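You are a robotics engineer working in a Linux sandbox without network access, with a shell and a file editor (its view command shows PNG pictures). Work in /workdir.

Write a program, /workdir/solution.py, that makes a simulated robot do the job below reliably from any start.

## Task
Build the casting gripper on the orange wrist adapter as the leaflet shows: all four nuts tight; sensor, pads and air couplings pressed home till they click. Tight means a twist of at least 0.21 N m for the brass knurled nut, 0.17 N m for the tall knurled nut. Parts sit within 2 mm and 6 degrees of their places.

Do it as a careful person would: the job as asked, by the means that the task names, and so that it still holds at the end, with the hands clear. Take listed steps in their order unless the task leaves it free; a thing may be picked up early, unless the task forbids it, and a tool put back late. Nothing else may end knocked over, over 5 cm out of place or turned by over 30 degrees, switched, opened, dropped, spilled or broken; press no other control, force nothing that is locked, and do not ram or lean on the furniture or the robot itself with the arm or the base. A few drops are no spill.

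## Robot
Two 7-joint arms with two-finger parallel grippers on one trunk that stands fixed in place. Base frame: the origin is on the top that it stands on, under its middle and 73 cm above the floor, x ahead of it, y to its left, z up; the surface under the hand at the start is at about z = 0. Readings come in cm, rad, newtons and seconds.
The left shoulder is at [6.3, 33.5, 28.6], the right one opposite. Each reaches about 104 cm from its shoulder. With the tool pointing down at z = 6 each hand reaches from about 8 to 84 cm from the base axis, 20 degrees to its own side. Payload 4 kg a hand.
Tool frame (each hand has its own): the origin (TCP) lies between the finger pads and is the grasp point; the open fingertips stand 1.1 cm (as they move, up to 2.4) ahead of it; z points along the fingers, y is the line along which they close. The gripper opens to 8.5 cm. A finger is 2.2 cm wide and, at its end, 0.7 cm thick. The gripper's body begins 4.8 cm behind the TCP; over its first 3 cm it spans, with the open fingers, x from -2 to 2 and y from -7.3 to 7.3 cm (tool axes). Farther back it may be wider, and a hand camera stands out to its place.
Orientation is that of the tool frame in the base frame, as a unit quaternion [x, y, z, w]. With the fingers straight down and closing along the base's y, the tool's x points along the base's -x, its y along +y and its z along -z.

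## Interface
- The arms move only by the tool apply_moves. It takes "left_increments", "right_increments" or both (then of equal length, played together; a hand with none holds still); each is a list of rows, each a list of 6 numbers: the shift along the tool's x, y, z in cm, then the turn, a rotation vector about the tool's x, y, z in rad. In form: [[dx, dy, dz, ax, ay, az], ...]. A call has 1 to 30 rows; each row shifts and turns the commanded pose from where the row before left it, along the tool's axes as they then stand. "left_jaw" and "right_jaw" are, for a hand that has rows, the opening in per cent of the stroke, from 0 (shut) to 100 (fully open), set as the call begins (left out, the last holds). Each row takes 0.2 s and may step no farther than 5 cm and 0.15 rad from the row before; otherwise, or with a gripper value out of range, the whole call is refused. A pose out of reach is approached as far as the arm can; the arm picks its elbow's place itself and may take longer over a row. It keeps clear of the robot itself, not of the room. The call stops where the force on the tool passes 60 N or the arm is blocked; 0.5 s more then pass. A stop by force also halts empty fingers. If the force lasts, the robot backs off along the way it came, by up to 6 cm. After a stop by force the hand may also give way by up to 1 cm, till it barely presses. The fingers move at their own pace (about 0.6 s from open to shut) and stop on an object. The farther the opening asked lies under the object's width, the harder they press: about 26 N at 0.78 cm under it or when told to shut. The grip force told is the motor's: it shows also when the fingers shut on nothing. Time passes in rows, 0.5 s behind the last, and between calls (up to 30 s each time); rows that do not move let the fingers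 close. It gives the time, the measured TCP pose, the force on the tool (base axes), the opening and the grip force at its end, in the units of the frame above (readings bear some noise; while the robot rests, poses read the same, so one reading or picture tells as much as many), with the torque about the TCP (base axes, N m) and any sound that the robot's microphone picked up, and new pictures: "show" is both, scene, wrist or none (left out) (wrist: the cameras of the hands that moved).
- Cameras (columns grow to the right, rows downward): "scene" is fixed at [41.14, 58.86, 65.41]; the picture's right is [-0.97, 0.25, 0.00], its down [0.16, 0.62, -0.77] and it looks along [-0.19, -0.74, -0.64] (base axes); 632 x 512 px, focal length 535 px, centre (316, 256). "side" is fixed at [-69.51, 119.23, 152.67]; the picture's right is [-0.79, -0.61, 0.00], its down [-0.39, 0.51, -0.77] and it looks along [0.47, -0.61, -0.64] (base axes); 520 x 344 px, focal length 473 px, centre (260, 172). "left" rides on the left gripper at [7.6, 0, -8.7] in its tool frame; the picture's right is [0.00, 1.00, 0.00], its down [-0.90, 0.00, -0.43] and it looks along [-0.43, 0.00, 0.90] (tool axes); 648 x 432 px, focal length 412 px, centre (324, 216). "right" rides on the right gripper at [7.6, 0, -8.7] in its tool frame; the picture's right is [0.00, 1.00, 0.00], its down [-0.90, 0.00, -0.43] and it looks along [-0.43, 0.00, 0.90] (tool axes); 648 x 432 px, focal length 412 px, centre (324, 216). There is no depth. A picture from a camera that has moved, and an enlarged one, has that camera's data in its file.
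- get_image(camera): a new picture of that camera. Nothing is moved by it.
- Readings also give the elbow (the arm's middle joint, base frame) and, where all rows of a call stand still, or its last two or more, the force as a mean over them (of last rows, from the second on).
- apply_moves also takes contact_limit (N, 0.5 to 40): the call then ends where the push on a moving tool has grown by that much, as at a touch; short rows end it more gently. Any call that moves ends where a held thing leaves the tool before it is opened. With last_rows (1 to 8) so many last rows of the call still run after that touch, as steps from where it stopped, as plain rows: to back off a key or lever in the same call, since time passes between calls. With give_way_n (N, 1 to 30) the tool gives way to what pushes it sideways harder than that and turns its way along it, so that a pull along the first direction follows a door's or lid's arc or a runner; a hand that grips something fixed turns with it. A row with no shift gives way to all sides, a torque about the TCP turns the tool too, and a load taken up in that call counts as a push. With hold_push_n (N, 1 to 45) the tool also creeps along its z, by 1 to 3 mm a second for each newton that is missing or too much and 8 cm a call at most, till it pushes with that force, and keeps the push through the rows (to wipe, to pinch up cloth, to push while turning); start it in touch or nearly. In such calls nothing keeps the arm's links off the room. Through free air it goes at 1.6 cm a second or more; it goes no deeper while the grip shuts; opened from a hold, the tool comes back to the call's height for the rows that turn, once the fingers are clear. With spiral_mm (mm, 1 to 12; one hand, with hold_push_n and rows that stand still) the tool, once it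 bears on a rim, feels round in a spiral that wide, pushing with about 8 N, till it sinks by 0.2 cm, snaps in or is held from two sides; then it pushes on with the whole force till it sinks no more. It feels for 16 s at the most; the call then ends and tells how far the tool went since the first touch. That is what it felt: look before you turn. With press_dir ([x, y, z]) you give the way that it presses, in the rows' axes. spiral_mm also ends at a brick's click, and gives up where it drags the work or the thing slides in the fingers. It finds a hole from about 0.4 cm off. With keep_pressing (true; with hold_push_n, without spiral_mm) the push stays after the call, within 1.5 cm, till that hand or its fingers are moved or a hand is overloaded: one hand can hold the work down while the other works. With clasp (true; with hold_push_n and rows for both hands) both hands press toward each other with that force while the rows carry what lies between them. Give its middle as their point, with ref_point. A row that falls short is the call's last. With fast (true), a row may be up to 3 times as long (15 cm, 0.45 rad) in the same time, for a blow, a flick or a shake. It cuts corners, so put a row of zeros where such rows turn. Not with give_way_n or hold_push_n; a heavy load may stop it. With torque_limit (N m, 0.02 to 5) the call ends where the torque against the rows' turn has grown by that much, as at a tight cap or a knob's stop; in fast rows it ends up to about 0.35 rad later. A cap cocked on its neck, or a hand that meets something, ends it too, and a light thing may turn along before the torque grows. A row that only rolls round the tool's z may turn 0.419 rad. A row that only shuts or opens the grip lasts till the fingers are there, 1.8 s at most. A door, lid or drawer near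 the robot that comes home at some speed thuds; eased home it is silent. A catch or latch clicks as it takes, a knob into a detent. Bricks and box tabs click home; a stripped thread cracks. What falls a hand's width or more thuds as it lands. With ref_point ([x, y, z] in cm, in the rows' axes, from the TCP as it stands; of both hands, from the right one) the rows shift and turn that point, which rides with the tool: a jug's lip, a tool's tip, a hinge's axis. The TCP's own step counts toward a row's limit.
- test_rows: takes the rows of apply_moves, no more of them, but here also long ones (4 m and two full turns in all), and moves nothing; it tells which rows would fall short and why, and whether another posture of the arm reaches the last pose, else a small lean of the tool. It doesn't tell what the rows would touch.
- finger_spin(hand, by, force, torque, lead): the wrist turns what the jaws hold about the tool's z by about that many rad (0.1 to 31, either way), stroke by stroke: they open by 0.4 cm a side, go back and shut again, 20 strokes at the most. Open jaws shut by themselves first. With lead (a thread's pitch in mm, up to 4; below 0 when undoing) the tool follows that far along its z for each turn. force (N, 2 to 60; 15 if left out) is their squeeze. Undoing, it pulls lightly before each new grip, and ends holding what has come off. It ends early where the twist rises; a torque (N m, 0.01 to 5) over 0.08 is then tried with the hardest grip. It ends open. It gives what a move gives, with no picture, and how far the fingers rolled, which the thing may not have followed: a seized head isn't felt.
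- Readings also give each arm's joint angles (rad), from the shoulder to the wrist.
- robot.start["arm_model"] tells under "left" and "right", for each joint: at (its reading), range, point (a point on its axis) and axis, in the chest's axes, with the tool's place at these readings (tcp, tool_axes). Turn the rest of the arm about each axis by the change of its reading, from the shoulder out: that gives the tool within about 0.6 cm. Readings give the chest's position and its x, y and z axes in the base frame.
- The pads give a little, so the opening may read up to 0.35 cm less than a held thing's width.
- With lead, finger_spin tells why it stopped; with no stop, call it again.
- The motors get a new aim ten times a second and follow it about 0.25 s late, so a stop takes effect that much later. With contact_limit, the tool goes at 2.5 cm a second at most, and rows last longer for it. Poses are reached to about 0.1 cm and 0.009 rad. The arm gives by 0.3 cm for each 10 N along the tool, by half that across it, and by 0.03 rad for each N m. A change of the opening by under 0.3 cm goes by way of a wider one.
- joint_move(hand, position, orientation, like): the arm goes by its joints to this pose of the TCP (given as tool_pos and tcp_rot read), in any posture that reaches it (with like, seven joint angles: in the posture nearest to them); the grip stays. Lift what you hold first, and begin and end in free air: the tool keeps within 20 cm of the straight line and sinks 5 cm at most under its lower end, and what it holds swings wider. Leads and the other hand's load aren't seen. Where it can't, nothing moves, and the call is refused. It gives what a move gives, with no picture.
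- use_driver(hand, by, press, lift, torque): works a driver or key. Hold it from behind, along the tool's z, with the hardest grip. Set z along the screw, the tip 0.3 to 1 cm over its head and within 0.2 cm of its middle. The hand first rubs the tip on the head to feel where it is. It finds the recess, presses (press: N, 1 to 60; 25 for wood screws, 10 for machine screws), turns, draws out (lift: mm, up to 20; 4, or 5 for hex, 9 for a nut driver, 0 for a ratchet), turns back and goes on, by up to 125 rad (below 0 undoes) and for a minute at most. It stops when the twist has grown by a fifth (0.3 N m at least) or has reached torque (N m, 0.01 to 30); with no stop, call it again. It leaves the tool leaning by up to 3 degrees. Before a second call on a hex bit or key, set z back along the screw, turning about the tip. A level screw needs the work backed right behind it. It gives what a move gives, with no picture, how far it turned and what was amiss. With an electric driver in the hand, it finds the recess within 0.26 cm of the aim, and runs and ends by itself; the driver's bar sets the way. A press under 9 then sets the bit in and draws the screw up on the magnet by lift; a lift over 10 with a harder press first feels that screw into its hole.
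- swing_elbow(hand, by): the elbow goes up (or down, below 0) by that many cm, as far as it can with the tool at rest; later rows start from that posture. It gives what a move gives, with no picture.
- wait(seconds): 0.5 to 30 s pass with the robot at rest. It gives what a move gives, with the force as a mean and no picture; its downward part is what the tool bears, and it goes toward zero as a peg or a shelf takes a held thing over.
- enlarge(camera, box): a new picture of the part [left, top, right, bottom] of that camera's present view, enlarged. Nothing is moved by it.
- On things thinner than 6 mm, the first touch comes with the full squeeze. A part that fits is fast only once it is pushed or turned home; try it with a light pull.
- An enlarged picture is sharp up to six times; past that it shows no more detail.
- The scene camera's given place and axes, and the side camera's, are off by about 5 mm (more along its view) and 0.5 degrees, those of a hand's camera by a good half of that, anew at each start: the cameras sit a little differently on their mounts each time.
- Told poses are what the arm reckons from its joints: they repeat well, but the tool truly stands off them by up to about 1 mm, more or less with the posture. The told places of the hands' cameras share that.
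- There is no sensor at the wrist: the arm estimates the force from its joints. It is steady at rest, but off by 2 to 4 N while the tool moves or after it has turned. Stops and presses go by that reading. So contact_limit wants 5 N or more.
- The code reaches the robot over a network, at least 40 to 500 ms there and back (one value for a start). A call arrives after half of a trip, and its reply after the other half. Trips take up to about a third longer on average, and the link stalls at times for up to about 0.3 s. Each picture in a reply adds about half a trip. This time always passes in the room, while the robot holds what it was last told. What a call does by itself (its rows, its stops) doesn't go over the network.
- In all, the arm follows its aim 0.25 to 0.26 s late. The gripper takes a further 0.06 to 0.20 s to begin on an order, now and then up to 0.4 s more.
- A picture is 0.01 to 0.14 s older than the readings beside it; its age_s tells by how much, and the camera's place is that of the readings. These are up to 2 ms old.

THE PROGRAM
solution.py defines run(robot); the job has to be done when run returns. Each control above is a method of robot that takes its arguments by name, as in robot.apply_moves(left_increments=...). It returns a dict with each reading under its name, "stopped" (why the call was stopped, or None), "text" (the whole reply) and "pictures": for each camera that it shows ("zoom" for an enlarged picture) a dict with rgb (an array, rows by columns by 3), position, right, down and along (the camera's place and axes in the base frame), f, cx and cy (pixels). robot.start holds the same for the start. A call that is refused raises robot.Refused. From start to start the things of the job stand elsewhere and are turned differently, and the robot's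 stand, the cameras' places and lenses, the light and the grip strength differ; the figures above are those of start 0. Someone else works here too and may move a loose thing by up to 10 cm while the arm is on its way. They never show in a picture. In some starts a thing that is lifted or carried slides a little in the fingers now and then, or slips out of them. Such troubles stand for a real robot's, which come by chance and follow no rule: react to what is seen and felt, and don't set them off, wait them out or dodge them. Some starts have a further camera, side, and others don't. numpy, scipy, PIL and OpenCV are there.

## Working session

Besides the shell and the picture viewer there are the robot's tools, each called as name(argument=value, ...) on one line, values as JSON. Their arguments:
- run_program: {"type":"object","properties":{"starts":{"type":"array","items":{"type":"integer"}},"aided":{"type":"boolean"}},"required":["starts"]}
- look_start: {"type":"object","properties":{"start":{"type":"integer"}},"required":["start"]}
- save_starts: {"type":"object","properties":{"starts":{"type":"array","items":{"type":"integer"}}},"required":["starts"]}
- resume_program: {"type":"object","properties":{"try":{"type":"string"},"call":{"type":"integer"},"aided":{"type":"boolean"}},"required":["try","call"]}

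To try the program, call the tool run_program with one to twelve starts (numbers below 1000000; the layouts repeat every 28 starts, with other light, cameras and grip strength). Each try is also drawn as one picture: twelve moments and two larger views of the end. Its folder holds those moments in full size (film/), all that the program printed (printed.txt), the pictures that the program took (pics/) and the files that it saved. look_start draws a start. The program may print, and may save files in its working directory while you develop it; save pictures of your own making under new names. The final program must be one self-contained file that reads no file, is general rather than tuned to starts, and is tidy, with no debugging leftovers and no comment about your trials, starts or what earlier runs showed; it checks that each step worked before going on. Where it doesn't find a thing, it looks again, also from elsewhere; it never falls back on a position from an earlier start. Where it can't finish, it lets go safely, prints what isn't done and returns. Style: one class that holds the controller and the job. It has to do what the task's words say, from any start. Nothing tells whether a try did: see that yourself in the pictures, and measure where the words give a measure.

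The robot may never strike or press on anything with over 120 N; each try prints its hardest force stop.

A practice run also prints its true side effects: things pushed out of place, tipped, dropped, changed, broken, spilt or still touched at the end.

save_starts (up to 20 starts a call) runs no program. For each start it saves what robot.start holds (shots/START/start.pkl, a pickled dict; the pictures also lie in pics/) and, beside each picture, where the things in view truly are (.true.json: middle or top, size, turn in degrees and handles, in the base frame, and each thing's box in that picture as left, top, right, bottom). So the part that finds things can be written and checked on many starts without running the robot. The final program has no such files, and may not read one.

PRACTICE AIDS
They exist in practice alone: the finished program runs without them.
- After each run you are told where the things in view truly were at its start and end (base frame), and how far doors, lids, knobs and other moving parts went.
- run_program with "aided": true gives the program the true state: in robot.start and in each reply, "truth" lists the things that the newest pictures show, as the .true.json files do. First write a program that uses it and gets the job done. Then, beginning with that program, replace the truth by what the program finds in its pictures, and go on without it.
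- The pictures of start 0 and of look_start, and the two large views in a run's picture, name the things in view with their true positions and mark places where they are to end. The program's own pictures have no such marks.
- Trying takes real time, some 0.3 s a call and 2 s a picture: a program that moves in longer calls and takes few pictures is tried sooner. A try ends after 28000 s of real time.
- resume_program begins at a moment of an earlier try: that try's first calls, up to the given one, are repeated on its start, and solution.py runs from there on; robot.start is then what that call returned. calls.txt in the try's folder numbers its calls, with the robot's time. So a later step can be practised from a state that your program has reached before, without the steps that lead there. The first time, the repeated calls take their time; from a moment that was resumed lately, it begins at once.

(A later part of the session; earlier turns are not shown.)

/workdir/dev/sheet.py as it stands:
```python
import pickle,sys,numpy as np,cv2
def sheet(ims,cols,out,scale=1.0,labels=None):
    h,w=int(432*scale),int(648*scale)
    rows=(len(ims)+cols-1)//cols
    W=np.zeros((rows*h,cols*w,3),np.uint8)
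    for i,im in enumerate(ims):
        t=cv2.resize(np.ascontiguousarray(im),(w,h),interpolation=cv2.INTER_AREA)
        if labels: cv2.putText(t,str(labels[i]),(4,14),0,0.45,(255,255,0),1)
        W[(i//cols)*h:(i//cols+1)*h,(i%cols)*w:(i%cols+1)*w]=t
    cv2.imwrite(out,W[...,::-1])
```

```bash
cd /workdir/dev; cat p0_head.py p1_shapes.py
```

```text
"""Builds the casting gripper on the orange wrist adapter, step by step as the leaflet shows.

Lengths are in cm, angles in rad and forces in N. A pose is a 4 x 4 matrix in the base frame.
"""
import functools
import itertools
from types import SimpleNamespace as Record

import cv2
import numpy as np
from scipy.spatial.distance import cdist
from scipy.spatial.transform import Rotation

HANDS = ("left", "right")
OTHER = dict(zip(HANDS, HANDS[::-1]))
EX, EY, EZ = np.eye(3)


# ---------------------------------------------------------------- poses

def unit(v):
    v = np.asarray(v, float)
    return v / np.maximum(np.linalg.norm(v, axis=-1, keepdims=True), 1e-12)


def turn(vector):
    return Rotation.from_rotvec(np.array(vector, float)).as_matrix()


def turn_vector(matrix):
    return Rotation.from_matrix(matrix).as_rotvec()


def angle(a, b):
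    return np.arccos(np.clip(np.sum(unit(a) * unit(b), axis=-1), -1, 1))


def heading(a):
    return np.array([np.cos(a), np.sin(a), 0.0])


def pose(place=(0, 0, 0), axes=None):
    result = np.eye(4)
    result[:3, 3] = place
    if axes is not None:
        result[:3, :3] = axes
    return result


def shifted(frame, by):
    return pose(by) @ frame


def inverse(frame):
    return pose(-frame[:3, 3] @ frame[:3, :3], frame[:3, :3].T)


def carry(frame, points):
    """Points of a frame, in the frame's parent."""
    return np.asarray(points) @ frame[:3, :3].T + frame[:3, 3]


def local(frame, points):
    """Points of the frame's parent, in the frame."""
    return (np.asarray(points) - frame[:3, 3]) @ frame[:3, :3]


def axes_from(z, x):
    """Axes with this z, and with x as near to the given one as can be."""
    z = unit(z)
    y = np.cross(z, x)
    y = unit(y if np.linalg.norm(y) > 1e-6 else np.cross(z, np.roll(z, 1) + [0.1, 0.2, 0.3]))
    return np.column_stack([np.cross(y, z), y, z])


def line(start, end, step=4.8, swing=0.145):
    """Evenly spaced poses that lead straight from one pose to another."""
    shift, vector = end[:3, 3] - start[:3, 3], turn_vector(start[:3, :3].T @ end[:3, :3])
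    count = int(max(np.linalg.norm(shift) / step, np.linalg.norm(vector) / swing)) + 1
    return [pose(start[:3, 3] + shift * k / count, start[:3, :3] @ turn(vector * k / count))
            for k in range(1, count + 1)]


def through(poses, **pace):
    """Poses that lead from the first of these through all the others."""
    return [step for start, end in zip(poses, poses[1:]) for step in line(start, end, **pace)]


def backed(frame, by):
    return frame @ pose((0, 0, -by))


def apart(a, b):
    """The distance between two poses, and the angle between them."""
    return np.linalg.norm(a[:3, 3] - b[:3, 3]), np.linalg.norm(turn_vector(a[:3, :3].T @ b[:3, :3]))


def rows_along(start, path):
    steps = [inverse(a) @ b for a, b in zip([start] + list(path), path)]
    return [[float(v) for v in (*s[:3, 3], *turn_vector(s[:3, :3]))] for s in steps]


# ---------------------------------------------------------------- arms

def read_arm(start, hand):
    """The arm's chain of joints in the base frame, stretched straight up."""
    told = start["arm_model"][hand]
    chest = pose(start["chest position"], np.array(start["chest axes"]).T)
    arm = Record(points=carry(chest, told["point"]), axes=unit(np.array(told["axis"]) @ chest[:3, :3].T),
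                 tool=chest @ pose(told["tcp"], np.array(told["tool_axes"]).T), limit=np.array(told["range"]))
    tool, points, axes = forward(arm, -np.array([told["at"]]))
    arm.tool, arm.points, arm.axes = tool[0], points[0], axes[0]
    arm.tool[:3, :3] = turn(turn_vector(arm.tool[:3, :3]))
    arm.shoulder = np.append(arm.points[0, :2], arm.points[1, 2])
    arm.lengths = np.diff([*arm.points[1::2, 2], arm.tool[2, 3]])
    return arm


def forward(arm, joints):
    """Tool poses, joint places and joint axes for rows of joint angles."""
    count = len(joints)
    links = np.tile(np.eye(4), (count, 7, 1, 1))
    links[..., :3, :3] = turn((joints[..., None] * arm.axes).reshape(-1, 3)).reshape(count, 7, 3, 3)
    links[..., :3, 3] = arm.points - np.einsum("njab,jb->nja", links[..., :3, :3], arm.points)
    for j in range(1, 7):
        links[:, j] = links[:, j - 1] @ links[:, j]
    points = np.einsum("njab,jb->nja", links[..., :3, :3], arm.points) + links[..., :3, 3]
    return links[:, 6] @ arm.tool, points, np.einsum("njab,jb->nja", links[..., :3, :3], arm.axes)


def approach(arm, joints, goals, rounds):
    """Moves the joints toward the goals by least change, as the arm does; also tells what is left."""
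    for _ in range(rounds):
        tools, points, axes = forward(arm, joints)
        miss = np.hstack([(goals[:, :3, 3] - tools[:, :3, 3]) / 100,
                          turn_vector(goals[:, :3, :3] @ tools[:, :3, :3].transpose(0, 2, 1))])
        rates = np.concatenate([np.cross(axes, tools[:, None, :3, 3] - points) / 100, axes], axis=2)
        gain = np.linalg.solve(rates.transpose(0, 2, 1) @ rates + 1e-6 * np.eye(6), miss[..., None])
        joints = joints + np.clip((rates @ gain)[..., 0], -0.5, 0.5)
    return joints, np.linalg.norm(miss, axis=1)


def joint_room(arm, joints):
    return np.minimum(joints - arm.limit[:, 0], arm.limit[:, 1] - joints).min(axis=-1)


def postures(arm, goals):
    """Elbow-up joint angles for each goal, and how far they stay from the joints' ends (below 0: no posture)."""
    goals = np.asarray(goals)
    upper, fore, hand = arm.lengths
    wrist = goals[:, :3, 3] - hand * goals[:, :3, 2] - arm.shoulder
    reach = np.linalg.norm(wrist, axis=1)
    bend = np.arccos(np.clip((reach ** 2 - upper ** 2 - fore ** 2) / (2 * upper * fore), -0.95, 0.98))
    joints = np.zeros((len(goals), 7))
    joints[:, 0] = np.arctan2(wrist[:, 1], wrist[:, 0]) * np.sign(arm.axes[0, 2])
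    joints[:, 1] = angle(wrist, EZ) - np.arctan2(fore * np.sin(bend), upper + fore * np.cos(bend))
    joints[:, 3] = bend
    left = arm.tool[:3, :3] @ forward(arm, joints)[0][:, :3, :3].transpose(0, 2, 1) @ goals[:, :3, :3] @ arm.tool[:3, :3].T
    joints[:, 4] = np.arctan2(left[:, 1, 2], left[:, 0, 2]) * np.sign(arm.axes[4, 2])
    joints[:, 5] = np.arccos(np.clip(left[:, 2, 2], -1, 1))
    joints[:, 6] = np.arctan2(left[:, 2, 1], -left[:, 2, 0]) * np.sign(arm.axes[6, 2])
    joints, miss = approach(arm, joints, goals, 4)
    room = np.min([joint_room(arm, joints), joints[:, 3] - 0.35, joints[:, 5] - 0.3, 2.2 - np.abs(joints[:, 4])], axis=0)
    return joints, np.where(miss < 2e-3, room, -1.0)


def follow(arm, joints, path):
    """The joint angles that the arm passes along a path of poses, and the worst that it misses one by."""
    passed, worst = [np.asarray(joints)], 0.0
    for goal in path:
        reached, miss = approach(arm, passed[-1][None], goal[None], 3)
        passed, worst = passed + [reached[0]], max(worst, miss[0])
    return np.array(passed), worst


def sweep(arm, start, end):
    """The poses that the tool passes while all joints turn evenly, a row apart."""
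    shares = np.linspace(0, 1, 25)
    tools = forward(arm, start + shares[:, None] * (end - start))[0]
    turns = np.linalg.norm(turn_vector(tools[1:, :3, :3] @ tools[:-1, :3, :3].transpose(0, 2, 1)), axis=1)
    rows = np.append(0, np.cumsum(np.maximum(np.linalg.norm(np.diff(tools[:, :3, 3], axis=0), axis=1) / 4.6, turns / 0.14)))
    shares = np.interp(np.linspace(0, rows[-1], int(rows[-1]) + 2)[1:], rows, shares)
    return list(forward(arm, start + shares[:, None] * (end - start))[0])


# ---------------------------------------------------------------- shapes

def block(x, y, z, colour):
    return Record(low=np.array([x[0], y[0], z[0]], float), high=np.array([x[1], y[1], z[1]], float),
                  profile=None, colour=colour)


def turned(profile, colour, x=0.0, y=0.0):
    """A round solid about z, from (radius, height) pairs going up; the colour None makes it a hole."""
    profile = np.array(profile, float)
    profile[:, 1] += np.arange(len(profile)) * 1e-6
    radius = profile[:, 0].max()
    return Record(low=np.array([x - radius, y - radius, profile[0, 1]]), profile=profile, colour=colour,
                  high=np.array([x + radius, y + radius, profile[-1, 1]]), at=np.array([x, y, 0.0]))


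def rod(radius, bottom, top, colour, x=0.0, y=0.0, bevel=(0, 0)):
    lower = [(radius - bevel[0], bottom)] * bool(bevel[0]) + [(radius, bottom + bevel[0])]
    upper = [(radius, top - bevel[1])] + [(radius - bevel[1], top)] * bool(bevel[1])
    return turned(lower + upper, colour, x, y)


def face_gaps(solid, points):
    x, y, z = points[..., 0], points[..., 1], points[..., 2]
    height = np.maximum(solid.low[2] - z, z - solid.high[2])
    if solid.profile is not None:
        return height, np.hypot(x - solid.at[0], y - solid.at[1]) - np.interp(z, solid.profile[:, 1], solid.profile[:, 0])
    return height, np.maximum(solid.low[0] - x, x - solid.high[0]), np.maximum(solid.low[1] - y, y - solid.high[1])


def solid_gap(solid, points):
    """About how far points lie outside a solid; below 0 inside."""
    return functools.reduce(np.maximum, face_gaps(solid, points))


def solid_distance(solid, points):
    gaps = np.array(face_gaps(solid, points))
    return np.linalg.norm(np.maximum(gaps, 0), axis=0) + np.minimum(gaps.max(axis=0), 0)


def shape_gap(shape, points):
    gap = np.min([solid_gap(solid, points) for solid in shape.solids], axis=0)
    for hole in shape.holes:
        gap = np.maximum(gap, -solid_gap(hole, points))
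    return gap


def solid_edges(solid, spacing):
    """Points along a solid's edges, with the edges' directions and the length that each point stands for."""
    if solid.profile is not None:
        for radius, z in solid.profile:
            count = max(12, int(2 * np.pi * radius / spacing))
            a = (np.arange(count) + 0.5) * 2 * np.pi / count
            yield (solid.at + np.column_stack([radius * np.cos(a), radius * np.sin(a), np.full(count, z)]),
                   np.column_stack([-np.sin(a), np.cos(a), np.zeros(count)]), 2 * np.pi * radius / count)
        return
    size = solid.high - solid.low
    for axis, a, b in itertools.product(range(3), (0, 1), (0, 1)):
        count = max(2, int(size[axis] / (spacing * max(1, size[axis] / 8))))
        share = np.roll(np.column_stack([(np.arange(count) + 0.5) / count, np.full(count, a), np.full(count, b)]), axis, 1)
        yield solid.low + share * size, np.tile(np.eye(3)[axis], (count, 1)), size[axis] / count


def make_shape(*pieces, spacing=0.22):
    """A thing made of solids and holes, with the edges that can show on it."""
    shape = Record(solids=[p for p in pieces if p.colour], holes=[p for p in pieces if not p.colour], spacing=spacing)
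    shape.low = np.min([s.low for s in shape.solids], axis=0)
    shape.high = np.max([s.high for s in shape.solids], axis=0)
    shape.middle, shape.radius = (shape.low + shape.high) / 2, np.linalg.norm(shape.high - shape.low) / 2
    runs = [run for piece in pieces for run in solid_edges(piece, spacing)]
    points, ways = np.vstack([r[0] for r in runs]), np.vstack([r[1] for r in runs])
    lengths = np.concatenate([np.full(len(r[0]), r[2]) for r in runs])
    side = unit(np.cross(ways, [0.31, 0.17, 0.93]))
    a = np.arange(24)[:, None, None] * np.pi / 12
    around = points + 0.012 * (np.cos(a) * side + np.sin(a) * np.cross(ways, side))
    inside = shape_gap(shape, around) < 0
    colours = np.array([s.colour for s in shape.solids])[np.argmin([solid_gap(s, around) for s in shape.solids], axis=0)]
    mixed = [len(set(c[i])) > 1 for c, i in zip(colours.T, inside.T)]
    filled = inside.sum(axis=0)
    real = (filled > 0) & (filled < 24) & ((np.abs(filled - 12) > 1) | mixed)
    _, first = np.unique(points[real].round(2), axis=0, return_index=True)
    shape.points, shape.ways, shape.lengths = points[real][first], ways[real][first], lengths[real][first]
    return shape


def outline_edges(shape, eye):
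    """The lines where the round faces of a shape turn away from the eye."""
    points, ways, lengths = [np.zeros((0, 3))], [np.zeros((0, 3))], [np.zeros(0)]
    for solid in shape.solids:
        if solid.profile is None:
            continue
        x, y, z = eye - solid.at
        for (r0, z0), (r1, z1) in zip(solid.profile, solid.profile[1:]):
            lean = (r0 + (r1 - r0) / (z1 - z0) * (z - z0)) / max(np.hypot(x, y), 1e-6)
            if z1 - z0 < 0.15 or abs(lean) >= 1:
                continue
            count = int((z1 - z0) / shape.spacing) + 1
            for sign in (-1, 1):
                out = heading(np.arctan2(y, x) + sign * np.arccos(lean))
                start, run = solid.at + r0 * out + z0 * EZ, (r1 - r0) * out + (z1 - z0) * EZ
                points.append(start + np.outer((np.arange(count) + 0.5) / count, run))
                ways.append(np.tile(unit(run), (count, 1)))
                lengths.append(np.full(count, np.linalg.norm(run) / count))
    points, ways, lengths = np.vstack(points), np.vstack(ways), np.concatenate(lengths)
    keep = np.abs(shape_gap(shape, points)) < 0.01
    return points[keep], ways[keep], lengths[keep]


def hidden(shape, points, eye):
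    """Which points the shape hides from the eye, all in the shape's frame."""
    result = np.zeros(len(points), bool)
    rays = unit(eye - points)
    scale = 1 / np.where(np.abs(rays) < 1e-9, 1e-9, rays)
    for solid in shape.solids:
        a, b = (solid.low + 0.008 - points) * scale, (solid.high - 0.008 - points) * scale
        near, far = np.maximum(np.minimum(a, b).max(axis=1), 0.015), np.maximum(a, b).min(axis=1)
        hit = np.flatnonzero((far > near) & ~result)
        if len(hit):
            along = near[hit, None] + (far - near)[hit, None] * np.linspace(0.1, 0.98, 10) ** 2
            probes = points[hit, None] + along[..., None] * rays[hit, None]
            inside = solid_gap(solid, probes) < -0.004
            for hole in shape.holes:
                inside &= solid_gap(hole, probes) > 0.004
            result[hit] = inside.any(axis=1)
    return result


def shown_edges(shape, frame, eye, screens=()):
    """Edge points of a placed shape that the eye sees past the shape itself and past the screens."""
    own_eye = local(frame, eye)
    points, ways, lengths = (np.concatenate(pair) for pair in
                             zip((shape.points, shape.ways, shape.lengths), outline_edges(shape, own_eye)))
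    keep = ~hidden(shape, points, own_eye)
    points, ways, lengths = carry(frame, points[keep]), ways[keep] @ frame[:3, :3].T, lengths[keep]
    for screen in screens:
        keep = ~hidden(screen.shape, local(screen.frame, points), local(screen.frame, eye))
        points, ways, lengths = points[keep], ways[keep], lengths[keep]
    return points, ways, lengths
```

```bash
cd /workdir/dev; cat p2_parts.py p3_vision.py
```

```text
# ---------------------------------------------------------------- the things of the job

def bore(radius, bottom, top, x=0.0, y=0.0, flare=0.0):
    ends = [(radius + flare, bottom - 0.005), (radius + flare, top + 0.005)]
    return turned([ends[0], *[(radius, bottom + flare), (radius, top - flare)] * bool(flare), ends[1]], None, x, y)


def coupling_shape(colour):
    return make_shape(rod(0.6, 0, 1, "metal", bevel=(0.12, 0)), rod(0.85, 1, 1.8, "metal"), rod(0.9, 1.8, 3, colour),
                      rod(0.7, 3, 3.4, colour), bore(0.42, 2.8, 3.4))


BAR, STUD, PORT, FLANGE, JAW = 5.2, 11.8, np.array([-5.6, 3.2]), 0.68, 4.2
ADAPTER = make_shape(
    block((-7.45, 7.45), (-8.45, 8.45), (0, 0.83), "orange"), rod(5.6, 0.83, 3.2, "orange", bevel=(0, 0.3)),
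    rod(4.5, 3.2, 3.84, "metal"), block((-3, 3), (-13.8, 13.8), (3.84, BAR), "metal"), bore(1.31, BAR - 0.6, BAR),
    block((-7.98, -3), (-5.47, 5.47), (3.3, BAR), "black"),
    *(piece for side, colour in ((1, "blue"), (-1, "red")) for piece in (
        rod(0.29, BAR, 7.25, "metal", 0, side * STUD), rod(1.32, BAR - 0.5, BAR + 0.004, colour, *PORT * [1, side]),
        bore(0.63, BAR - 1.1, BAR + 0.004, *PORT * [1, side]))), spacing=0.35)
TABLE = make_shape(block((-100, 200), (-200, 200), (-50, 0), "table"), spacing=4)
WALLS = make_shape(block((37, 90), (-200, 200), (0, 200), "wall"), block((-100, 90), (-99, -59.5), (0, 200), "wall"), spacing=4)
LEAFLET = make_shape(block((0, 25), (-21, 21), (0, 29.7), "paper"), spacing=4)
LEAFLET_ZONE = make_shape(block((0, 25), (-38, 38), (0, 30), "paper"), spacing=4)
LEAFLET_LEAN = turn(0.47 * EY)
BOARD = make_shape(block((-12, 12), (-7.5, 7.5), (0, 1.5), "board"), spacing=0.3)
SHAPES = {
    "ring": make_shape(rod(1.24, 0, 1.24, "brass", bevel=(0.1, 0.1)), bore(0.79, 0, 1.24, flare=0.1)),
    "body": make_shape(
        block((-2, 2), (-13, 13), (0, FLANGE), "blue"), block((-2.2, 2.2), (-8, 8), (FLANGE, 3.4), "blue"),
        rod(1.16, 2.9, 3.404, "yellow"), bore(0.62, 2.4, 3.404),
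        *(piece for side in (1, -1) for piece in (
            bore(0.33, 0, FLANGE, 0, side * STUD), block((-1.39, 1.39), sorted((side * 1.83, side * 7.78)), (3.4, JAW), "metal"),
            rod(0.29, JAW, 4.96, "metal", 0, side * 4.6), rod(0.29, JAW, 6.4, "metal", 0, side * 6.4))), spacing=0.3),
    "brass nut": make_shape(rod(0.7, 0, 0.77, "brass"), rod(1.37, 0.77, 2, "brass"), bore(0.37, 0, 2)),
    "sensor": make_shape(rod(0.6, 0, 1, "metal", bevel=(0.1, 0)), rod(0.75, 1, 2.8, "yellow", bevel=(0, 0.15))),
    "finger": make_shape(block((0, 5.8), (-1.2, 1.2), (0, 0.8), "metal"), block((0, 1.8), (-1.2, 1.2), (0.8, 3.5), "metal"),
                         rod(0.4, 3.5, 4.4, "metal", 0.9, bevel=(0, 0.1)), bore(0.34, 0, 0.8, 2.9), bore(0.34, 0, 0.8, 4.7)),
    "tall nut": make_shape(rod(0.74, 0, 2.6, "black"), rod(1.25, 2.6, 3.8, "black"), bore(0.37, 0, 3.8)),
    "pad": make_shape(turned([(1.1, 0), (1.1, 1.6), (0.7, 2.1)], "white"), bore(0.44, 0, 1)),
    "blue coupling": coupling_shape("blue"),
    "red coupling": coupling_shape("red"),
}


# ---------------------------------------------------------------- pictures

OPPONENT = np.array([[0.333, 0.333, 0.333], [0.7, -0.7, 0.0], [0.4, 0.4, -0.8]], np.float32)


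def true_camera(told, error):
    return shifted(told @ error.mount, error.offset) if error else told


def make_view(picture, hand=None, error=None):
    """A picture with its camera, and the strength and doubled direction of its edges."""
    told = pose(picture["position"], np.column_stack([picture[k] for k in ("right", "down", "along")]))
    told[:3, :3] = turn(turn_vector(told[:3, :3]))
    view = Record(rgb=picture["rgb"], told=told, camera=true_camera(told, error), hand=hand, screens=[], f=picture["f"],
                  centre=np.array([picture["cx"], picture["cy"]]) - 0.5, size=np.array(picture["rgb"].shape[1::-1]))
    view.tones = np.log(cv2.GaussianBlur(view.rgb.astype(np.float32), (0, 0), 0.8) + 25) @ OPPONENT.T
    gx, gy = (cv2.Sobel(view.tones, cv2.CV_32F, *order, scale=1 / 8) for order in ((1, 0), (0, 1)))
    view.edges = cv2.GaussianBlur(np.dstack([(gx * gx - gy * gy).sum(axis=2), 2 * (gx * gy).sum(axis=2)]), (0, 0), 0.6)
    view.faint = max(0.007, 3 * float(np.sqrt(np.median(np.linalg.norm(view.edges, axis=2)))))
    return view


def project(view, points):
    seen = local(view.camera, points)
    depth = np.maximum(seen[..., 2], 0.5)
    return seen[..., :2] / depth[..., None] * view.f + view.centre, depth


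def in_picture(view, pixels, border=2):
    return np.all((pixels > border) & (pixels < view.size - 1 - border), axis=-1)


def sight(view, pixels):
    pixels = np.asarray(pixels, float)
    rays = np.concatenate([(pixels - view.centre) / view.f, np.ones(pixels.shape[:-1] + (1,))], axis=-1)
    return unit(rays @ view.camera[:3, :3].T)


def on_level(view, pixels, z):
    """Where the lines of sight through pixels meet the level z."""
    rays, eye = sight(view, pixels), view.camera[:3, 3]
    return eye + rays * ((z - eye[2]) / np.minimum(rays[..., 2:], -1e-3))


def sample(image, pixels):
    grid = pixels.astype(np.float32).reshape(len(pixels), -1, 2)
    values = cv2.remap(image, grid, None, cv2.INTER_LINEAR)
    return values.reshape(pixels.shape[:-1] + image.shape[2:])


def drawn_edges(view, shape, frame, screens=()):
    """The shape's edges as the view shows them: points, pixels, normals in the picture, lengths in cm, depths."""
    points, ways, lengths = shown_edges(shape, frame, view.camera[:3, 3], [*view.screens, *screens])
    pixels, depth = project(view, points)
    run = (project(view, points + 0.01 * ways)[0] - pixels) * (100 * depth / view.f)[:, None]
    keep = in_picture(view, pixels) & (np.linalg.norm(run, axis=1) > 0.15)
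    return Record(points=points[keep], pixels=pixels[keep], normals=unit(run[keep])[:, ::-1] * [1, -1],
                  lengths=(lengths * np.minimum(np.linalg.norm(run, axis=1), 1))[keep], depth=depth[keep])


def doubled(normals):
    return np.stack([normals[..., 0] ** 2 - normals[..., 1] ** 2, 2 * normals[..., 0] * normals[..., 1]], axis=-1)


def nearest_edges(view, drawn, reach):
    """For each drawn point, how many pixels off the best edge within reach lies, and how clear it is (0 to 1)."""
    span = max(2.0, reach * view.f / np.median(drawn.depth))
    steps = np.arange(-int(span) - 1, int(span) + 2)
    probes = drawn.pixels[:, None] + steps[:, None] * drawn.normals[:, None]
    along = 1.5 * drawn.normals[:, None, ::-1] * [1, -1]
    field = sum(sample(view.edges, probes + k * along) for k in (-1, 0, 1)) / 3
    power = np.sqrt(np.maximum(np.sum(field * doubled(drawn.normals)[:, None], axis=2), 0))
    before, peak, after = power[:, :-2], power[:, 1:-1], power[:, 2:]
    clear = peak ** 2 / (peak ** 2 + view.faint ** 2) * ((peak >= before) & (peak > after))
    best = np.argmax(clear * peak ** 0.3 * np.exp(-(steps[1:-1] / span) ** 2), axis=1)
    before, peak, after, clear = (a[np.arange(len(best)), best] for a in (before, peak, after, clear))
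    return steps[1:-1][best] + np.clip((after - before) / np.maximum(2 * (2 * peak - before - after), 1e-9), -0.5, 0.5), clear


def edge_terms(view, shape, frame, reach, screens=()):
    """How far (cm) the picture's edges lie from the shape's, along which directions, and how much each counts."""
    drawn = drawn_edges(view, shape, frame, screens)
    if len(drawn.points) < 4:
        return None
    offsets, clear = nearest_edges(view, drawn, reach)
    slant = np.sum(drawn.normals * (drawn.pixels - view.centre), axis=1) / view.f
    drawn.across = np.column_stack([drawn.normals, -slant]) @ view.camera[:3, :3].T
    drawn.miss = offsets * drawn.depth / view.f
    drawn.scale = np.maximum(reach / 2, 0.8 * drawn.depth / view.f)
    drawn.match = clear / (1 + (drawn.miss / drawn.scale) ** 2) ** 2
    drawn.weight = drawn.match * drawn.lengths / drawn.scale ** 2
    return drawn


def moved(frame, change, about):
    return pose(about + change[:3], turn(change[3:])) @ shifted(frame, -about)


def fit(shape, frame, views, reaches, slack=(1, 1, 1, 0.5, 0.5, 0.5), screens=(), axes=np.eye(3)):
    """Moves a shape till its edges lie on those in the views; slack is how far it may shift and turn, along axes."""
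    basis = np.kron(np.eye(2), axes)
    hold = basis @ np.diag(1 / np.square(slack)) @ basis.T
    total = np.zeros(6)
    for reach in reaches:
        middle = carry(frame, shape.middle)
        normal, pull = hold.copy(), -hold @ total
        for terms in filter(None, (edge_terms(view, shape, frame, reach, screens) for view in views)):
            rates = np.hstack([terms.across, np.cross(terms.points - middle, terms.across)])
            normal += rates.T @ (rates * terms.weight[:, None])
            pull += rates.T @ (terms.miss * terms.weight)
        change = np.linalg.solve(normal, pull)
        frame, total = moved(frame, change, middle), total + change
    return frame


def agreement(shape, frame, views, reach=0.06, screens=()):
    """The length of the shape's edges that the views bear out, and the length that they should show."""
    terms = list(filter(None, (edge_terms(view, shape, frame, reach, screens) for view in views)))
    return sum(t.match @ t.lengths for t in terms), sum(t.lengths.sum() for t in terms) + 1e-6


def calibrate(shape, frame, views, errors, reaches):
    """Fits a level shape together with each hand's errors: its camera's mount, and the offset of its told places."""
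    hold = np.diag(1 / np.square([5, 5, 0.2] + ([0.25] * 3 + [0.007] * 3 + [0.1] * 3) * len(HANDS)))
    for reach in reaches:
        state = np.concatenate([np.zeros(3)] + [np.r_[errors[h].mount[:3, 3], turn_vector(errors[h].mount[:3, :3]),
                                                      errors[h].offset] for h in HANDS])
        normal, pull = hold.copy(), -hold @ state
        for view in views:
            terms = edge_terms(view, shape, frame, reach)
            if terms:
                rates, first = np.zeros((len(terms.miss), len(state))), 3 + 9 * HANDS.index(view.hand)
                rates[:, :3] = np.column_stack([terms.across[:, :2], np.cross(terms.points - frame[:3, 3], terms.across)[:, 2]])
                across = terms.across @ view.camera[:3, :3]
                rates[:, first:first + 9] = -np.hstack([across, np.cross(local(view.camera, terms.points), across), terms.across])
                normal += rates.T @ (rates * terms.weight[:, None])
                pull += rates.T @ (terms.miss * terms.weight)
        change = np.linalg.solve(normal, pull)
        frame = moved(frame, np.array([*change[:2], 0, 0, 0, change[2]]), frame[:3, 3])
        for hand, step in zip(HANDS, change[3:].reshape(-1, 9)):
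            errors[hand].mount = errors[hand].mount @ pose(step[:3], turn(step[3:6]))
            errors[hand].offset = errors[hand].offset + step[6:]
        for view in views:
            view.camera = true_camera(view.told, errors[view.hand])
    return frame
```

```bash
cd /workdir/dev; cat p4_space.py p5_find.py
```

```text
# ---------------------------------------------------------------- free space

CAMERA = pose((7.63, 0, -8.68), axes_from((-0.43, 0, 0.903), EY))
WIDE_OPEN = 8.5
FAR = 6.0
SELF_GAP = 1.5


def fingertip(opening):
    """How far the fingertips stand ahead of the TCP."""
    return np.sqrt(5.7 ** 2 - (opening / 2 - 0.6) ** 2) - 3.3


def balls(start, end, radius, count):
    """A row of balls: (x, y, z, radius) for each."""
    return np.column_stack([np.linspace(start, end, count), np.full(count, radius)])


@functools.lru_cache(maxsize=None)
def hand_balls(opening):
    """Balls that fill the hand, in the tool frame; all but the fingers' have a margin added."""
    y, z = opening / 2, fingertip(opening)
    knuckle = np.array([0, 6.1 - 0.05 * (4.25 - y) ** 2, -8.3 + 0.42 * (4.25 - y)])
    finger = np.vstack([*(balls((x, y + 0.35, z - 0.35), (x, y + 0.35, z - 3.4), 0.36, 6) for x in (-0.76, 0, 0.76)),
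                        balls((0, y + 0.8, z - 1.35), (0, y + 0.8, z - 3.3), 0.78, 4),
                        *(balls((x, y + 2.1, z - 4.6), knuckle + x * EX, 1.1, 4) for x in (-0.5, 0.5)),
                        *(balls((x, y + 0.7, z - 4.6), (x, 1.4, -8), 1.0, 4) for x in (-1.1, 1.1))])
    return np.vstack([finger, finger * [1, -1, 1, 1], balls((0, -1.6, -7.3), (0, 1.6, -7.3), 2.7, 3),
                      balls((0, 0, -11.5), (0, 0, -27), 5.0, 5), balls((8.1, -0.6, -9.5), (8.1, 0.6, -9.5), 2.6, 2),
                      balls((-4.3, 0, -9.2), (-4.3, 0, -11.2), 2.7, 2), balls((6.3, -3.2, -15.7), (6.3, 3.2, -15.7), 2.9, 3)])


@functools.lru_cache(maxsize=None)
def finger_screen(opening):
    """The fingers as they block the hand camera's view, in the tool frame."""
    y, z = opening / 2, fingertip(opening)
    return make_shape(*(block((-x, x), sorted((side * (y + near), side * (y + far))), (z - back, z - front), "hand")
                        for side in (1, -1) for x, near, far, back, front in
                        ((1.2, -0.05, 0.8, 4, -0.1), (1.0, 0.5, 1.75, 4, 0.5), (2.1, -0.4, 4.2, 9, 3.4))), spacing=4)


def placed(frames, group):
    """The balls of a group for each of the frames that carry it."""
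    frames = np.asarray(frames)
    centres = group[:, :3] @ frames[:, :3, :3].transpose(0, 2, 1) + frames[:, None, :3, 3]
    return np.dstack([centres, np.broadcast_to(group[:, 3], centres.shape[:2])])


def link_balls(arm, joints):
    """Balls along the upper arm and the forearm, six each, for rows of joint angles."""
    shoulder, elbow, wrist = forward(arm, joints)[1][:, 1::2].transpose(1, 0, 2)
    centres = np.concatenate([np.linspace(shoulder, elbow, 7)[1:], np.linspace(elbow, wrist, 7)[1:]]).transpose(1, 0, 2)
    radii = [5.5, 5.5, 5.5, 5.5, 6.0, 6.8, 6.0, 5.0, 5.0, 5.0, 5.3, 5.8]
    return np.dstack([centres, np.broadcast_to(radii, centres.shape[:2])])


def column_balls(arm):
    """The part of an arm that stays where it is."""
    return np.vstack([balls(arm.shoulder * [1, 1, 0], arm.shoulder - 9 * EZ, 5.2, 7), [[*arm.shoulder, 7.0]]])


MAST = np.vstack([balls((0, 0, 1), (0, 0, 5), 5.2, 3), balls((0, 0, 10), (-12, 0, 70), 2.4, 25),
                  *(balls((-10, y, 9.4), (6, y, 9.4), 1.9, 9) for y in (-1.4, 1.4))])


def gap_to_balls(groups, others):
    """For each group of balls, how far it stays from the others."""
    distances = cdist(groups[..., :3].reshape(-1, 3), others[:, :3]) - others[:, 3]
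    return (distances.min(axis=1).reshape(groups.shape[:2]) - groups[..., 3]).min(axis=1)


def gap_to_things(groups, things):
    """For each group of balls, how far it stays from the things; FAR at the most."""
    centres, radii = groups[..., :3].reshape(-1, 3), groups[..., 3].ravel()
    gaps = np.full(len(centres), FAR)
    low, high = (centres - radii[:, None]).min(axis=0) - FAR, (centres + radii[:, None]).max(axis=0) + FAR
    for thing in things:
        middle = carry(thing.frame, thing.shape.middle)
        if np.linalg.norm(middle - np.clip(middle, low, high)) > thing.shape.radius:
            continue
        points = local(thing.frame, centres)
        near = np.flatnonzero(np.maximum(thing.shape.low - points, points - thing.shape.high).max(axis=1) - radii < gaps)
        for solid in thing.shape.solids:
            gaps[near] = np.minimum(gaps[near], solid_distance(solid, points[near]) - radii[near])
    return gaps.reshape(groups.shape[:2]).min(axis=1)


def thing(shape, frame, kind=None):
    return Record(shape=shape, frame=frame, kind=kind)


def viewpoint(target, azimuth, elevation, distance):
    """The tool pose whose camera sees the target clear of the fingers, looking toward azimuth and down by elevation."""
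    along = heading(azimuth) * np.cos(elevation) - EZ * np.sin(elevation)
    eye = pose(target - distance * along, axes_from(along, heading(azimuth + np.pi / 2)) @ turn(-0.175 * EX))
    return eye @ inverse(CAMERA)


def raised(frame, level):
    return shifted(frame, max(0.0, level - frame[2, 3]) * EZ)


# ---------------------------------------------------------------- finding things

HUES = {"red": (10, 42), "orange": (42, 66), "brass": (66, 105), "blue": (-140, -90)}


def colour_mask(view, colour, least=0.3):
    tones = view.tones - np.median(view.tones[::4, ::4], axis=(0, 1))
    hue = np.degrees(np.arctan2(tones[..., 2], tones[..., 1]))
    return (hue > HUES[colour][0]) & (hue < HUES[colour][1]) & (np.hypot(tones[..., 1], tones[..., 2]) > least)


def orange_place(views):
    """The place on the table that most looks like the orange plate, or None."""
    grid = np.dstack(np.meshgrid(np.arange(10.0, 55), np.arange(-100.0, 100), [1.0], indexing="ij"))
    votes = sum(sample(colour_mask(view, "orange").astype(np.float32), project(view, grid)[0]) for view in views)
    votes = cv2.blur(np.minimum(votes, 2) ** 2, (17, 17))
    return grid.reshape(-1, 3)[votes.argmax()] if votes.max() > 0.1 else None


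def blob_pixels(view, colour, least_area):
    _, _, stats, centres = cv2.connectedComponentsWithStats(colour_mask(view, colour).astype(np.uint8))
    return centres[1:][stats[1:, cv2.CC_STAT_AREA] >= least_area]


def find_adapter(view):
    """The adapter's pose, from its red and blue ports and its edges, or None."""
    best = (0.3, None)
    reds, blues = (on_level(view, blob_pixels(view, colour, 40), BAR) for colour in ("red", "blue"))
    for red, blue in itertools.product(reds, blues):
        if abs(np.linalg.norm(blue - red) - 2 * PORT[1]) < 0.8:
            frame = pose((red + blue) / 2, axes_from(EZ, np.cross(blue - red, EZ))) @ pose((-PORT[0], 0, -BAR))
            frame = fit(ADAPTER, frame, [view], (0.8, 0.6, 0.4, 0.3, 0.2, 0.15), (1, 1, 0.5, 1e-3, 1e-3, 0.2))
            best = max(best, (np.divide(*agreement(ADAPTER, frame, [view], 0.2)), frame), key=lambda pair: pair[0])
    return best[1]


STATIONS = (-42, -28, -14, 0, 14, 28, 42)
```

```bash
cd /workdir/dev; cat p6_motion.py p7_survey.py; cat fake.py; cat /tmp/a.py; cat devlib.py
```

```text
class CastingGripperJob:
    """The controller of both arms, and the job that they do. A step that goes wrong raises a RuntimeError."""

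    def __init__(self, robot):
        self.robot, self.readings = robot, dict(robot.start)
        self.arms = {hand: read_arm(robot.start, hand) for hand in HANDS}
        self.errors = {hand: Record(mount=np.eye(4), offset=np.zeros(3), biases=[np.zeros(3)]) for hand in HANDS}
        self.aims = {hand: self.told(hand) for hand in HANDS}
        self.openings = dict.fromkeys(HANDS, WIDE_OPEN)
        self.held = dict.fromkeys(HANDS)
        self.random = np.random.default_rng(0)
        self.sounds = ""
        self.adapter = None
        self.room, self.boards, self.loose, self.fitted = [thing(TABLE, pose())], [], [], []

    # ------------------------------------------------------------ readings and controls

    def call(self, control, **arguments):
        reply = getattr(self.robot, control)(**arguments)
        self.readings.update(reply)
        self.sounds += str(reply.get("heard", ""))
        return reply

    def told(self, hand):
        return pose(self.readings[f"{hand}_tool_pos"], Rotation.from_quat(self.readings[f"{hand}_tcp_rot"]).as_matrix())

    def correction(self, hand):
        return self.errors[hand].offset + np.median(self.errors[hand].biases, axis=0)

    def tool(self, hand):
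        return shifted(self.told(hand), self.correction(hand))

    def aim(self, hand):
        return shifted(self.aims[hand], self.correction(hand))

    def joints(self, hand):
        return np.array(self.readings[f"{hand}_joint angles"])

    def width(self, hand):
        return self.readings[f"{hand}_grip_width"]

    def play(self, hand, path, opening=None, **options):
        """Leads the tool along a path of poses; tells why it was stopped, if it was."""
        path = [shifted(step, -self.correction(hand)) for step in path]
        if opening is not None:
            self.openings[hand] = opening
            options[f"{hand}_jaw"] = float(np.clip(opening / WIDE_OPEN * 100, 0, 100))
        stopped = None
        while path and not stopped:
            rows, self.aims[hand], path = rows_along(self.aims[hand], path[:30]), path[:30][-1], path[30:]
            stopped = self.call("apply_moves", **{f"{hand}_increments": rows}, **options)["stopped"]
        if stopped:
            self.aims[hand] = self.told(hand)
        return stopped

    def move(self, hand, goal, opening=None, step=4.8, **options):
        return self.play(hand, line(self.aim(hand), goal, step), opening, **options)

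    def look(self, hand, target=None, span=None):
        """A view from a hand's camera; with a target, enlarged to show span cm around it."""
        picture = None
        if target is not None:
            x, y, depth = local(self.tool(hand) @ CAMERA, target)
            whole = self.robot.start["pictures"][hand]
            size = np.array([whole["cx"], whole["cy"]])
            half = size * max(span * whole["f"] / max(depth, 1) / size[1], 1 / 3)
            if half[1] < 0.85 * size[1]:
                middle = np.clip(size + np.array([x, y]) * whole["f"] / max(depth, 1), half, 2 * size - half)
                picture = self.call("enlarge", camera=hand, box=[int(v) for v in (*middle - half, *middle + half)])["pictures"]["zoom"]
        view = make_view(picture or self.call("get_image", camera=hand)["pictures"][hand], hand, self.errors[hand])
        self.errors[hand].biases.append((view.told @ inverse(CAMERA))[:3, 3] - self.told(hand)[:3, 3])
        view.tool = shifted(view.told @ inverse(CAMERA), self.errors[hand].offset)
        view.screens = [thing(finger_screen(round(max(self.width(hand), 0), 1)), view.tool)]
        return view

    # ------------------------------------------------------------ moving through free space

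    def things(self, without=None):
        return [t for t in self.room + self.boards + self.fitted + self.loose if t is not without]

    def moving_balls(self, hand, tools, joints, opening):
        """The hand's balls with those of what it holds, and the arm's balls."""
        group, part = hand_balls(round(opening, 1)), self.held[hand]
        if part:
            points = part.shape.points[::len(part.shape.points) // 50 + 1]
            group = np.vstack([group, np.column_stack([carry(part.in_hand, points), np.full(len(points), 0.2)])])
        return placed(tools, group), link_balls(self.arms[hand], joints)

    def arm_balls(self, hand, joints):
        joints = np.atleast_2d(joints)
        return np.hstack(self.moving_balls(hand, forward(self.arms[hand], joints)[0], joints, self.openings[hand]))

    def clearance(self, hand, tools, joints, opening, things):
        """For each pose, how far the hand and its arm stay from the things and from the robot's standing parts."""
        palm, links = self.moving_balls(hand, tools, joints, opening)
        standing = np.vstack([MAST, column_balls(self.arms[OTHER[hand]])])
        return np.min([gap_to_things(palm, things), gap_to_things(links, things) - 0.5,
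                       gap_to_balls(np.hstack([palm, links]), standing) - SELF_GAP,
                       gap_to_balls(palm, column_balls(self.arms[hand])) - SELF_GAP], axis=0)

    def usable(self, hand, tools, opening=WIDE_OPEN, gap=2.0):
        """Which of the poses the hand can take with room to spare, and its joint angles there."""
        tools = np.array(tools)
        joints, room = postures(self.arms[hand], tools)
        good = room > 0.1
        if good.any():
            good[good] = self.clearance(hand, tools[good], joints[good], opening, self.things()) > gap
        return good, joints

    def effort(self, hand, joints):
        """About how many seconds the arm needs to get to these joint angles."""
        return np.abs((joints - self.joints(hand)) * [2, 2, 1, 1.5, 1, 1, 1]).max(axis=-1) / 0.7

    def ways(self, hand, goal):
        """Paths to a goal, from the straight and low ones to detours."""
        arm, here = self.arms[hand], self.aim(hand)
        lowest = min(here[2, 3], goal[2, 3])
        for level in [lowest] + [z for z in (13, 17, 22, 28, 35) if z > lowest + 2]:
            rise, arrival = line(here, raised(here, level)), raised(goal, level)
            (last,), room = postures(arm, [arrival])
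            if room[0] > 0:
                across = sweep(arm, follow(arm, self.joints(hand), rise)[0][-1], last)[:-1]
                yield through([here] + rise * (level > here[2, 3]) + across + [arrival] + [goal] * (level > goal[2, 3]))
        first, last = self.joints(hand), postures(arm, [goal])[0][0]
        for _ in range(25):
            via = (first + last) / 2 + self.random.normal([0, -0.2, 0, 0, 0, 0, 0], [0.3, 0.2, 0, 0.3, 0.2, 0.3, 0.3])
            yield through([here] + sweep(arm, first, via) + sweep(arm, via, last)[:-1] + [goal])

    def route(self, hand, goal, opening):
        """A path to the goal that keeps clear of everything, or None."""
        arm, best = self.arms[hand], (-np.inf, None)
        other = self.arm_balls(OTHER[hand], self.joints(OTHER[hand]))[0]
        for path in self.ways(hand, goal):
            joints, miss = follow(arm, self.joints(hand), path)
            if miss > 2e-3 or joint_room(arm, joints[1:]).min() < min(0.03, joint_room(arm, joints[0])):
                continue
            joints = np.insert(joints, range(1, len(joints)), (joints[1:] + joints[:-1]) / 2, axis=0)
            tools = forward(arm, joints)[0]
            gaps = np.minimum(self.clearance(hand, tools, joints, opening, self.things()),
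                              gap_to_balls(self.arm_balls(hand, joints), other) - SELF_GAP)
            ramps = [gaps[end] - 0.15 + 0.1 * np.linalg.norm(tools[:, :3, 3] - tools[end, :3, 3], axis=1) for end in (0, -1)]
            slack = np.min(gaps - np.minimum(2.0, np.minimum(*ramps)))
            if slack >= 0:
                return path
            if gaps.min() > min(0.8, gaps[0] - 0.15, gaps[-1] - 0.15) and slack > best[0]:
                best = slack, path
        return best[1]

    def make_way(self, hand, swept):
        """Takes an arm to a place of rest, well away from the swept balls."""
        arm = self.arms[hand]
        side = np.sign(arm.shoulder[1])
        rests = [pose(arm.shoulder + reach * heading(side * a) + up * EZ, axes_from(-EZ, heading(side * a + roll)))
                 for a in np.arange(-0.3, 1.8, 0.3) for reach, up in ((30, 3), (20, 10), (13, 20)) for roll in (-1.2, 0, 1.2)]
        good, joints = self.usable(hand, rests, gap=3.0)
        worth = np.minimum(gap_to_balls(self.arm_balls(hand, joints), swept), 25) - self.effort(hand, joints)
        for index in sorted(np.flatnonzero(good), key=lambda i: -worth[i])[:8]:
            path = self.route(hand, rests[index], self.openings[hand])
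            if path:
                self.play(hand, path)
                return

    def set_posture(self, hand):
        """Lifts the hand into free air and brings the arm into the elbow-up posture there."""
        here = raised(self.tool(hand), 36)
        self.move(hand, here)
        bearing = np.arctan2(*(here[:3, 3] - self.arms[hand].shoulder)[1::-1])
        rests = [pose(np.minimum(here[:3, 3], [38, np.inf, 40]), axes_from(-EZ, heading(bearing + roll))) for roll in (-1.5, 0, 1.5)]
        joints, room = postures(self.arms[hand], rests)
        best = np.argmin(np.abs(joints - self.joints(hand)).max(axis=1) + 10 * (room < 0))
        self.call("joint_move", hand=hand, position=rests[best][:3, 3].tolist(), like=joints[best].tolist(),
                  orientation=Rotation.from_matrix(rests[best][:3, :3]).as_quat().tolist())
        self.aims[hand] = rests[best]

    def travel(self, hand, goal, opening=None):
        """Takes the hand to a goal through free air; the other arm makes way if need be."""
        other, width = OTHER[hand], self.openings[hand] if opening is None else opening
        width = self.width(hand) if self.held[hand] else width
        swept = self.arm_balls(hand, np.linspace(self.joints(hand), postures(self.arms[hand], [goal])[0][0], 8)).reshape(-1, 4)
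        if gap_to_balls(self.arm_balls(other, self.joints(other)), swept)[0] < 7:
            self.make_way(other, swept)
        for attempt in range(3):
            path = self.route(hand, goal, width)
            if not path:
                if attempt:
                    break
                self.set_posture(hand)
                continue
            stopped = self.play(hand, path, opening)
            if stopped:
                raise RuntimeError(f"the {hand} hand was stopped on its way: {stopped}")
            distance, twist = apart(self.tool(hand), goal)
            if distance < 0.4 and twist < 0.03:
                return
            self.aims[hand] = self.told(hand)
        raise RuntimeError(f"the {hand} hand finds no way to {goal[:3, 3].round()}")

    def go_and_look(self, hands, viewpoints, target=None, span=None):
        """A view from the handiest usable viewpoint, or None; viewpoints are pairs of a pose and a cost in seconds."""
        options = []
        for hand in hands:
            good, joints = self.usable(hand, [tool for tool, _ in viewpoints])
            options += [(viewpoints[i][1] + self.effort(hand, joints[i]), hand, i) for i in np.flatnonzero(good)]
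        for _, hand, index in sorted(options)[:3]:
            try:
                self.travel(hand, viewpoints[index][0], WIDE_OPEN)
            except RuntimeError:
                continue
            return self.look(hand, target, span)
        return None

    # ------------------------------------------------------------ learning where things are

    def locate_adapter(self):
        between = np.mean([self.tool(hand)[1, 3] for hand in HANDS])
        seen = orange_place([make_view(picture) for picture in self.robot.start["pictures"].values()])
        for place in [seen] * (seen is not None) + [np.array([33, between + y, 0]) for y in (0, 20, -20, 40)]:
            place = np.array([np.clip(place[0], 28, 36), place[1], 0])
            view = self.go_and_look(HANDS, [(viewpoint(place, a, 1.5, 46), 0) for a in np.arange(8) * np.pi / 4])
            frame = view and find_adapter(view)
            if frame is not None:
                self.adapter = thing(ADAPTER, pose(frame[:3, 3] * [1, 1, 0], axes_from(EZ, frame[:3, 0])))
                self.fitted.append(self.adapter)
                corner = pose(self.adapter.frame[:3, 3])
                self.room += [thing(WALLS, corner), thing(LEAFLET_ZONE, corner @ pose((11, 0, 0), LEAFLET_LEAN), "leaflet")]
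                return view
        raise RuntimeError("the adapter is nowhere to be seen")

    def adapter_views(self, hand):
        """Close views of the adapter, with the camera on three sides of the hand."""
        target = carry(self.adapter.frame, (-1, 0, BAR))
        inward = np.arctan2(*(self.arms[hand].shoulder - target)[1::-1])
        sides = sorted((-1.5, 0, 1.5), key=lambda side: side * np.sign(-self.joints(hand)[6]))
        views = [self.go_and_look([hand], [(viewpoint(target, inward + side + a, elevation, distance),
                                            10 * abs(a) + 6 * abs(elevation - 1.2) + distance / 2)
                                           for a in (0, -0.4, 0.4) for elevation in (1.0, 1.2, 1.5, 1.9, 2.2)
                                           for distance in (20, 25, 32, 42)]) for side in sides]
        return list(filter(None, views))

    def overhead_view(self, hands, x, y, distance):
        """A view straight down on a place given in the adapter's frame."""
        target = carry(self.adapter.frame, (x, y, 0))
        return self.go_and_look(hands, [(viewpoint(target, a + b, elevation, distance), 12 * abs(b) + 12 * abs(elevation - 1.5))
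                                        for a in (-np.pi / 2, np.pi / 2) for b in (0, -0.4, 0.4) for elevation in (1.2, 1.5, 1.8)])

    def survey(self):
        for hand in HANDS:
            self.set_posture(hand)
        views = [self.locate_adapter()]
        for hand in (views[0].hand, OTHER[views[0].hand]):
            views += self.adapter_views(hand)
            stations = [y for y in STATIONS if (self.adapter.frame[1, 3] * 1.3 + y > 0) == (hand == "left")]
            views += filter(None, (self.overhead_view([hand], -7, y, 45) for y in stations[::1 if hand == "left" else -1]))
        self.adapter.frame = calibrate(ADAPTER, self.adapter.frame, views, self.errors,
                                       (0.8, 0.7, 0.6, 0.5, 0.4, 0.3, 0.3, 0.2, 0.2, 0.15, 0.1, 0.1, 0.07, 0.07))
        return views
# kinematic stand-in for the robot, for dry runs of the motion code
import pickle,numpy as np
from scipy.spatial.transform import Rotation
class Fake:
    class Refused(Exception): pass
    def __init__(s,g,start):
        s.g=g; s.start=pickle.load(open(f'/workdir/shots/{start}/start.pkl','rb')); s.arm={h:g['read_arm'](s.start,h) for h in g['HANDS']}
        s.q={h:np.array(s.start[h+'_joint angles']) for h in s.arm}; s.cmd={h:g['pose'](s.start[h+'_tool_pos'],Rotation.from_quat(s.start[h+'_tcp_rot']).as_matrix()) for h in s.arm}
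        s.w={h:8.5 for h in s.arm}; s.t=0; s.log=[]; s.trace=[]
    def reply(s):
        r={'stopped':None,'text':'','t':s.t}
        for h in s.arm:
            T=s.g['forward'](s.arm[h],s.q[h][None])[0][0]
            r.update({h+'_tool_pos':T[:3,3].tolist(),h+'_tcp_rot':Rotation.from_matrix(T[:3,:3]).as_quat().tolist(),h+'_joint angles':s.q[h].tolist(),h+'_grip_width':s.w[h],h+'_ft_force':[0,0,0],h+'_torque':[0,0,0]})
        return r
    def apply_moves(s,**k):
        g=s.g
        for h in s.arm:
            rows=k.get(h+'_increments')
            if not rows: continue
            assert len(rows)<=30
            if h+'_jaw' in k: s.w[h]=k[h+'_jaw']*.085
            for r in rows:
                assert np.linalg.norm(r[:3])<=5 and (np.linalg.norm(r[3:])<=.15 or np.linalg.norm(r[3:5])<1e-6),r
                s.cmd[h]=s.cmd[h]@g['pose'](r[:3],g['turn'](r[3:])); s.q[h]=np.clip(g['approach'](s.arm[h],s.q[h][None],s.cmd[h][None],3)[0][0],*s.arm[h].limit.T); s.trace.append((h,s.q[h]))
            s.t+=.2*len(rows)+.9; s.log.append((h,len(rows)))
        return s.reply()
    def joint_move(s,hand,position,orientation,like):
        s.t+=np.abs(s.q[hand]-like).max()/.35+1; s.q[hand]=np.array(like); s.cmd[hand]=s.g['pose'](position,Rotation.from_quat(orientation).as_matrix()); s.log.append((hand,'J')); return s.reply()
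    def get_image(s,camera,box=None):
        C=s.g['forward'](s.arm[camera],s.q[camera][None])[0][0]@s.g['CAMERA']; r=s.reply()
        p=dict(rgb=np.zeros((43,64,3),np.uint8),position=C[:3,3],right=C[:3,0],down=C[:3,1],along=C[:3,2],f=412,cx=324,cy=216); r['pictures']={camera:p,'zoom':p}; s.log.append((camera,'P')); return r
    enlarge=get_image
import sys; sys.path.insert(0,'dev'); sys.path.insert(0,'.')
from devlib import *
from fake import Fake
g=load('p0_head','p1_shapes','p2_parts','p3_vision','p4_space','p5_find','p6_motion','p7_survey'); globals().update(g)
for s in range(28):
    R=Fake(g,s); A=orange_place([make_view(p) for p in R.start['pictures'].values()])
    g['find_adapter']=lambda v:pose(A); g['calibrate']=lambda s,f,*a:f
    J=CastingGripperJob(R); t=time.time(); V=J.survey()
    print(s,A[:2],'t %.0f cpu %.1f'%(R.t,time.time()-t),''.join(v.hand[0] for v in V),' '.join(h[0]+str(n) for h,n in R.log if n!='P'),[round(float(np.abs(R.q[h][2])),1) for h in HANDS])
import pickle,sys,json,glob,time
import numpy as np, cv2
np.set_printoptions(precision=3,suppress=True,linewidth=160)
def load(*parts):
    g={}
    exec(compile(''.join(open(f'/workdir/dev/{p}.py').read() for p in parts),'/workdir/dev/_all.py','exec'),g)
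    open('/workdir/dev/_all.py','w').write(''.join(open(f'/workdir/dev/{p}.py').read() for p in parts))
    return g
from sheet import sheet
def overlay(g,view,items,scale=1,img=None):
    im=cv2.resize(view.rgb,None,fx=scale,fy=scale,interpolation=cv2.INTER_CUBIC) if img is None else img
    im=np.ascontiguousarray(im)
    for shape,frame in items:
        d=g['drawn_edges'](view,shape,frame)
        for p in d.pixels: cv2.circle(im,tuple(((p+.5)*scale-.5).round().astype(int).tolist()),0 if scale<2 else 1,(0,255,0),-1)
    return im
def dimfit(g,build,dims,groups,reaches,free=None,slack=0.1):
    """groups: list of [frame, views, pose slack]; fits dims and poses"""
    from scipy.spatial import cKDTree
    names=[k for k in dims if free is None or k in free]; d0=dict(dims)
    for reach in reaches:
        S=build(**dims); Sp=[build(**{**dims,k:dims[k]+1e-4}) for k in names]
        n=len(names); N=np.zeros((n+6*len(groups),)*2); b=np.zeros(len(N))
        N[:n,:n]=np.eye(n)/slack**2; b[:n]=[(d0[k]-dims[k])/slack**2 for k in names]
        for gi,(F,views,sl) in enumerate(groups):
            o=n+6*gi; N[o:o+6,o:o+6]+=np.diag(1/np.square(sl))
            for v in views:
                t=g['edge_terms'](v,S,F,reach)
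                if not t: continue
                J=np.zeros((len(t.miss),len(N))); eye=g['local'](F,v.camera[:3,3])
                for i,s in enumerate(Sp):
                    P=g['carry'](F,np.vstack([s.points,g['outline_edges'](s,eye)[0]]))
                    dd,ix=cKDTree(P).query(t.points); J[:,i]=np.where(dd<1e-3,np.sum((P[ix]-t.points)*t.across,axis=1)/1e-4,0)
                J[:,o:o+6]=np.hstack([t.across,np.cross(t.points-F[:3,3],t.across)])
                N+=J.T@(J*t.weight[:,None]); b+=J.T@(t.miss*t.weight)
        x=np.linalg.solve(N,b)
        for i,k in enumerate(names): dims[k]+=x[i]
        for gi,gr in enumerate(groups): gr[0]=g['moved'](gr[0],x[n+6*gi:n+6*gi+6],gr[0][:3,3])
    return dims
```

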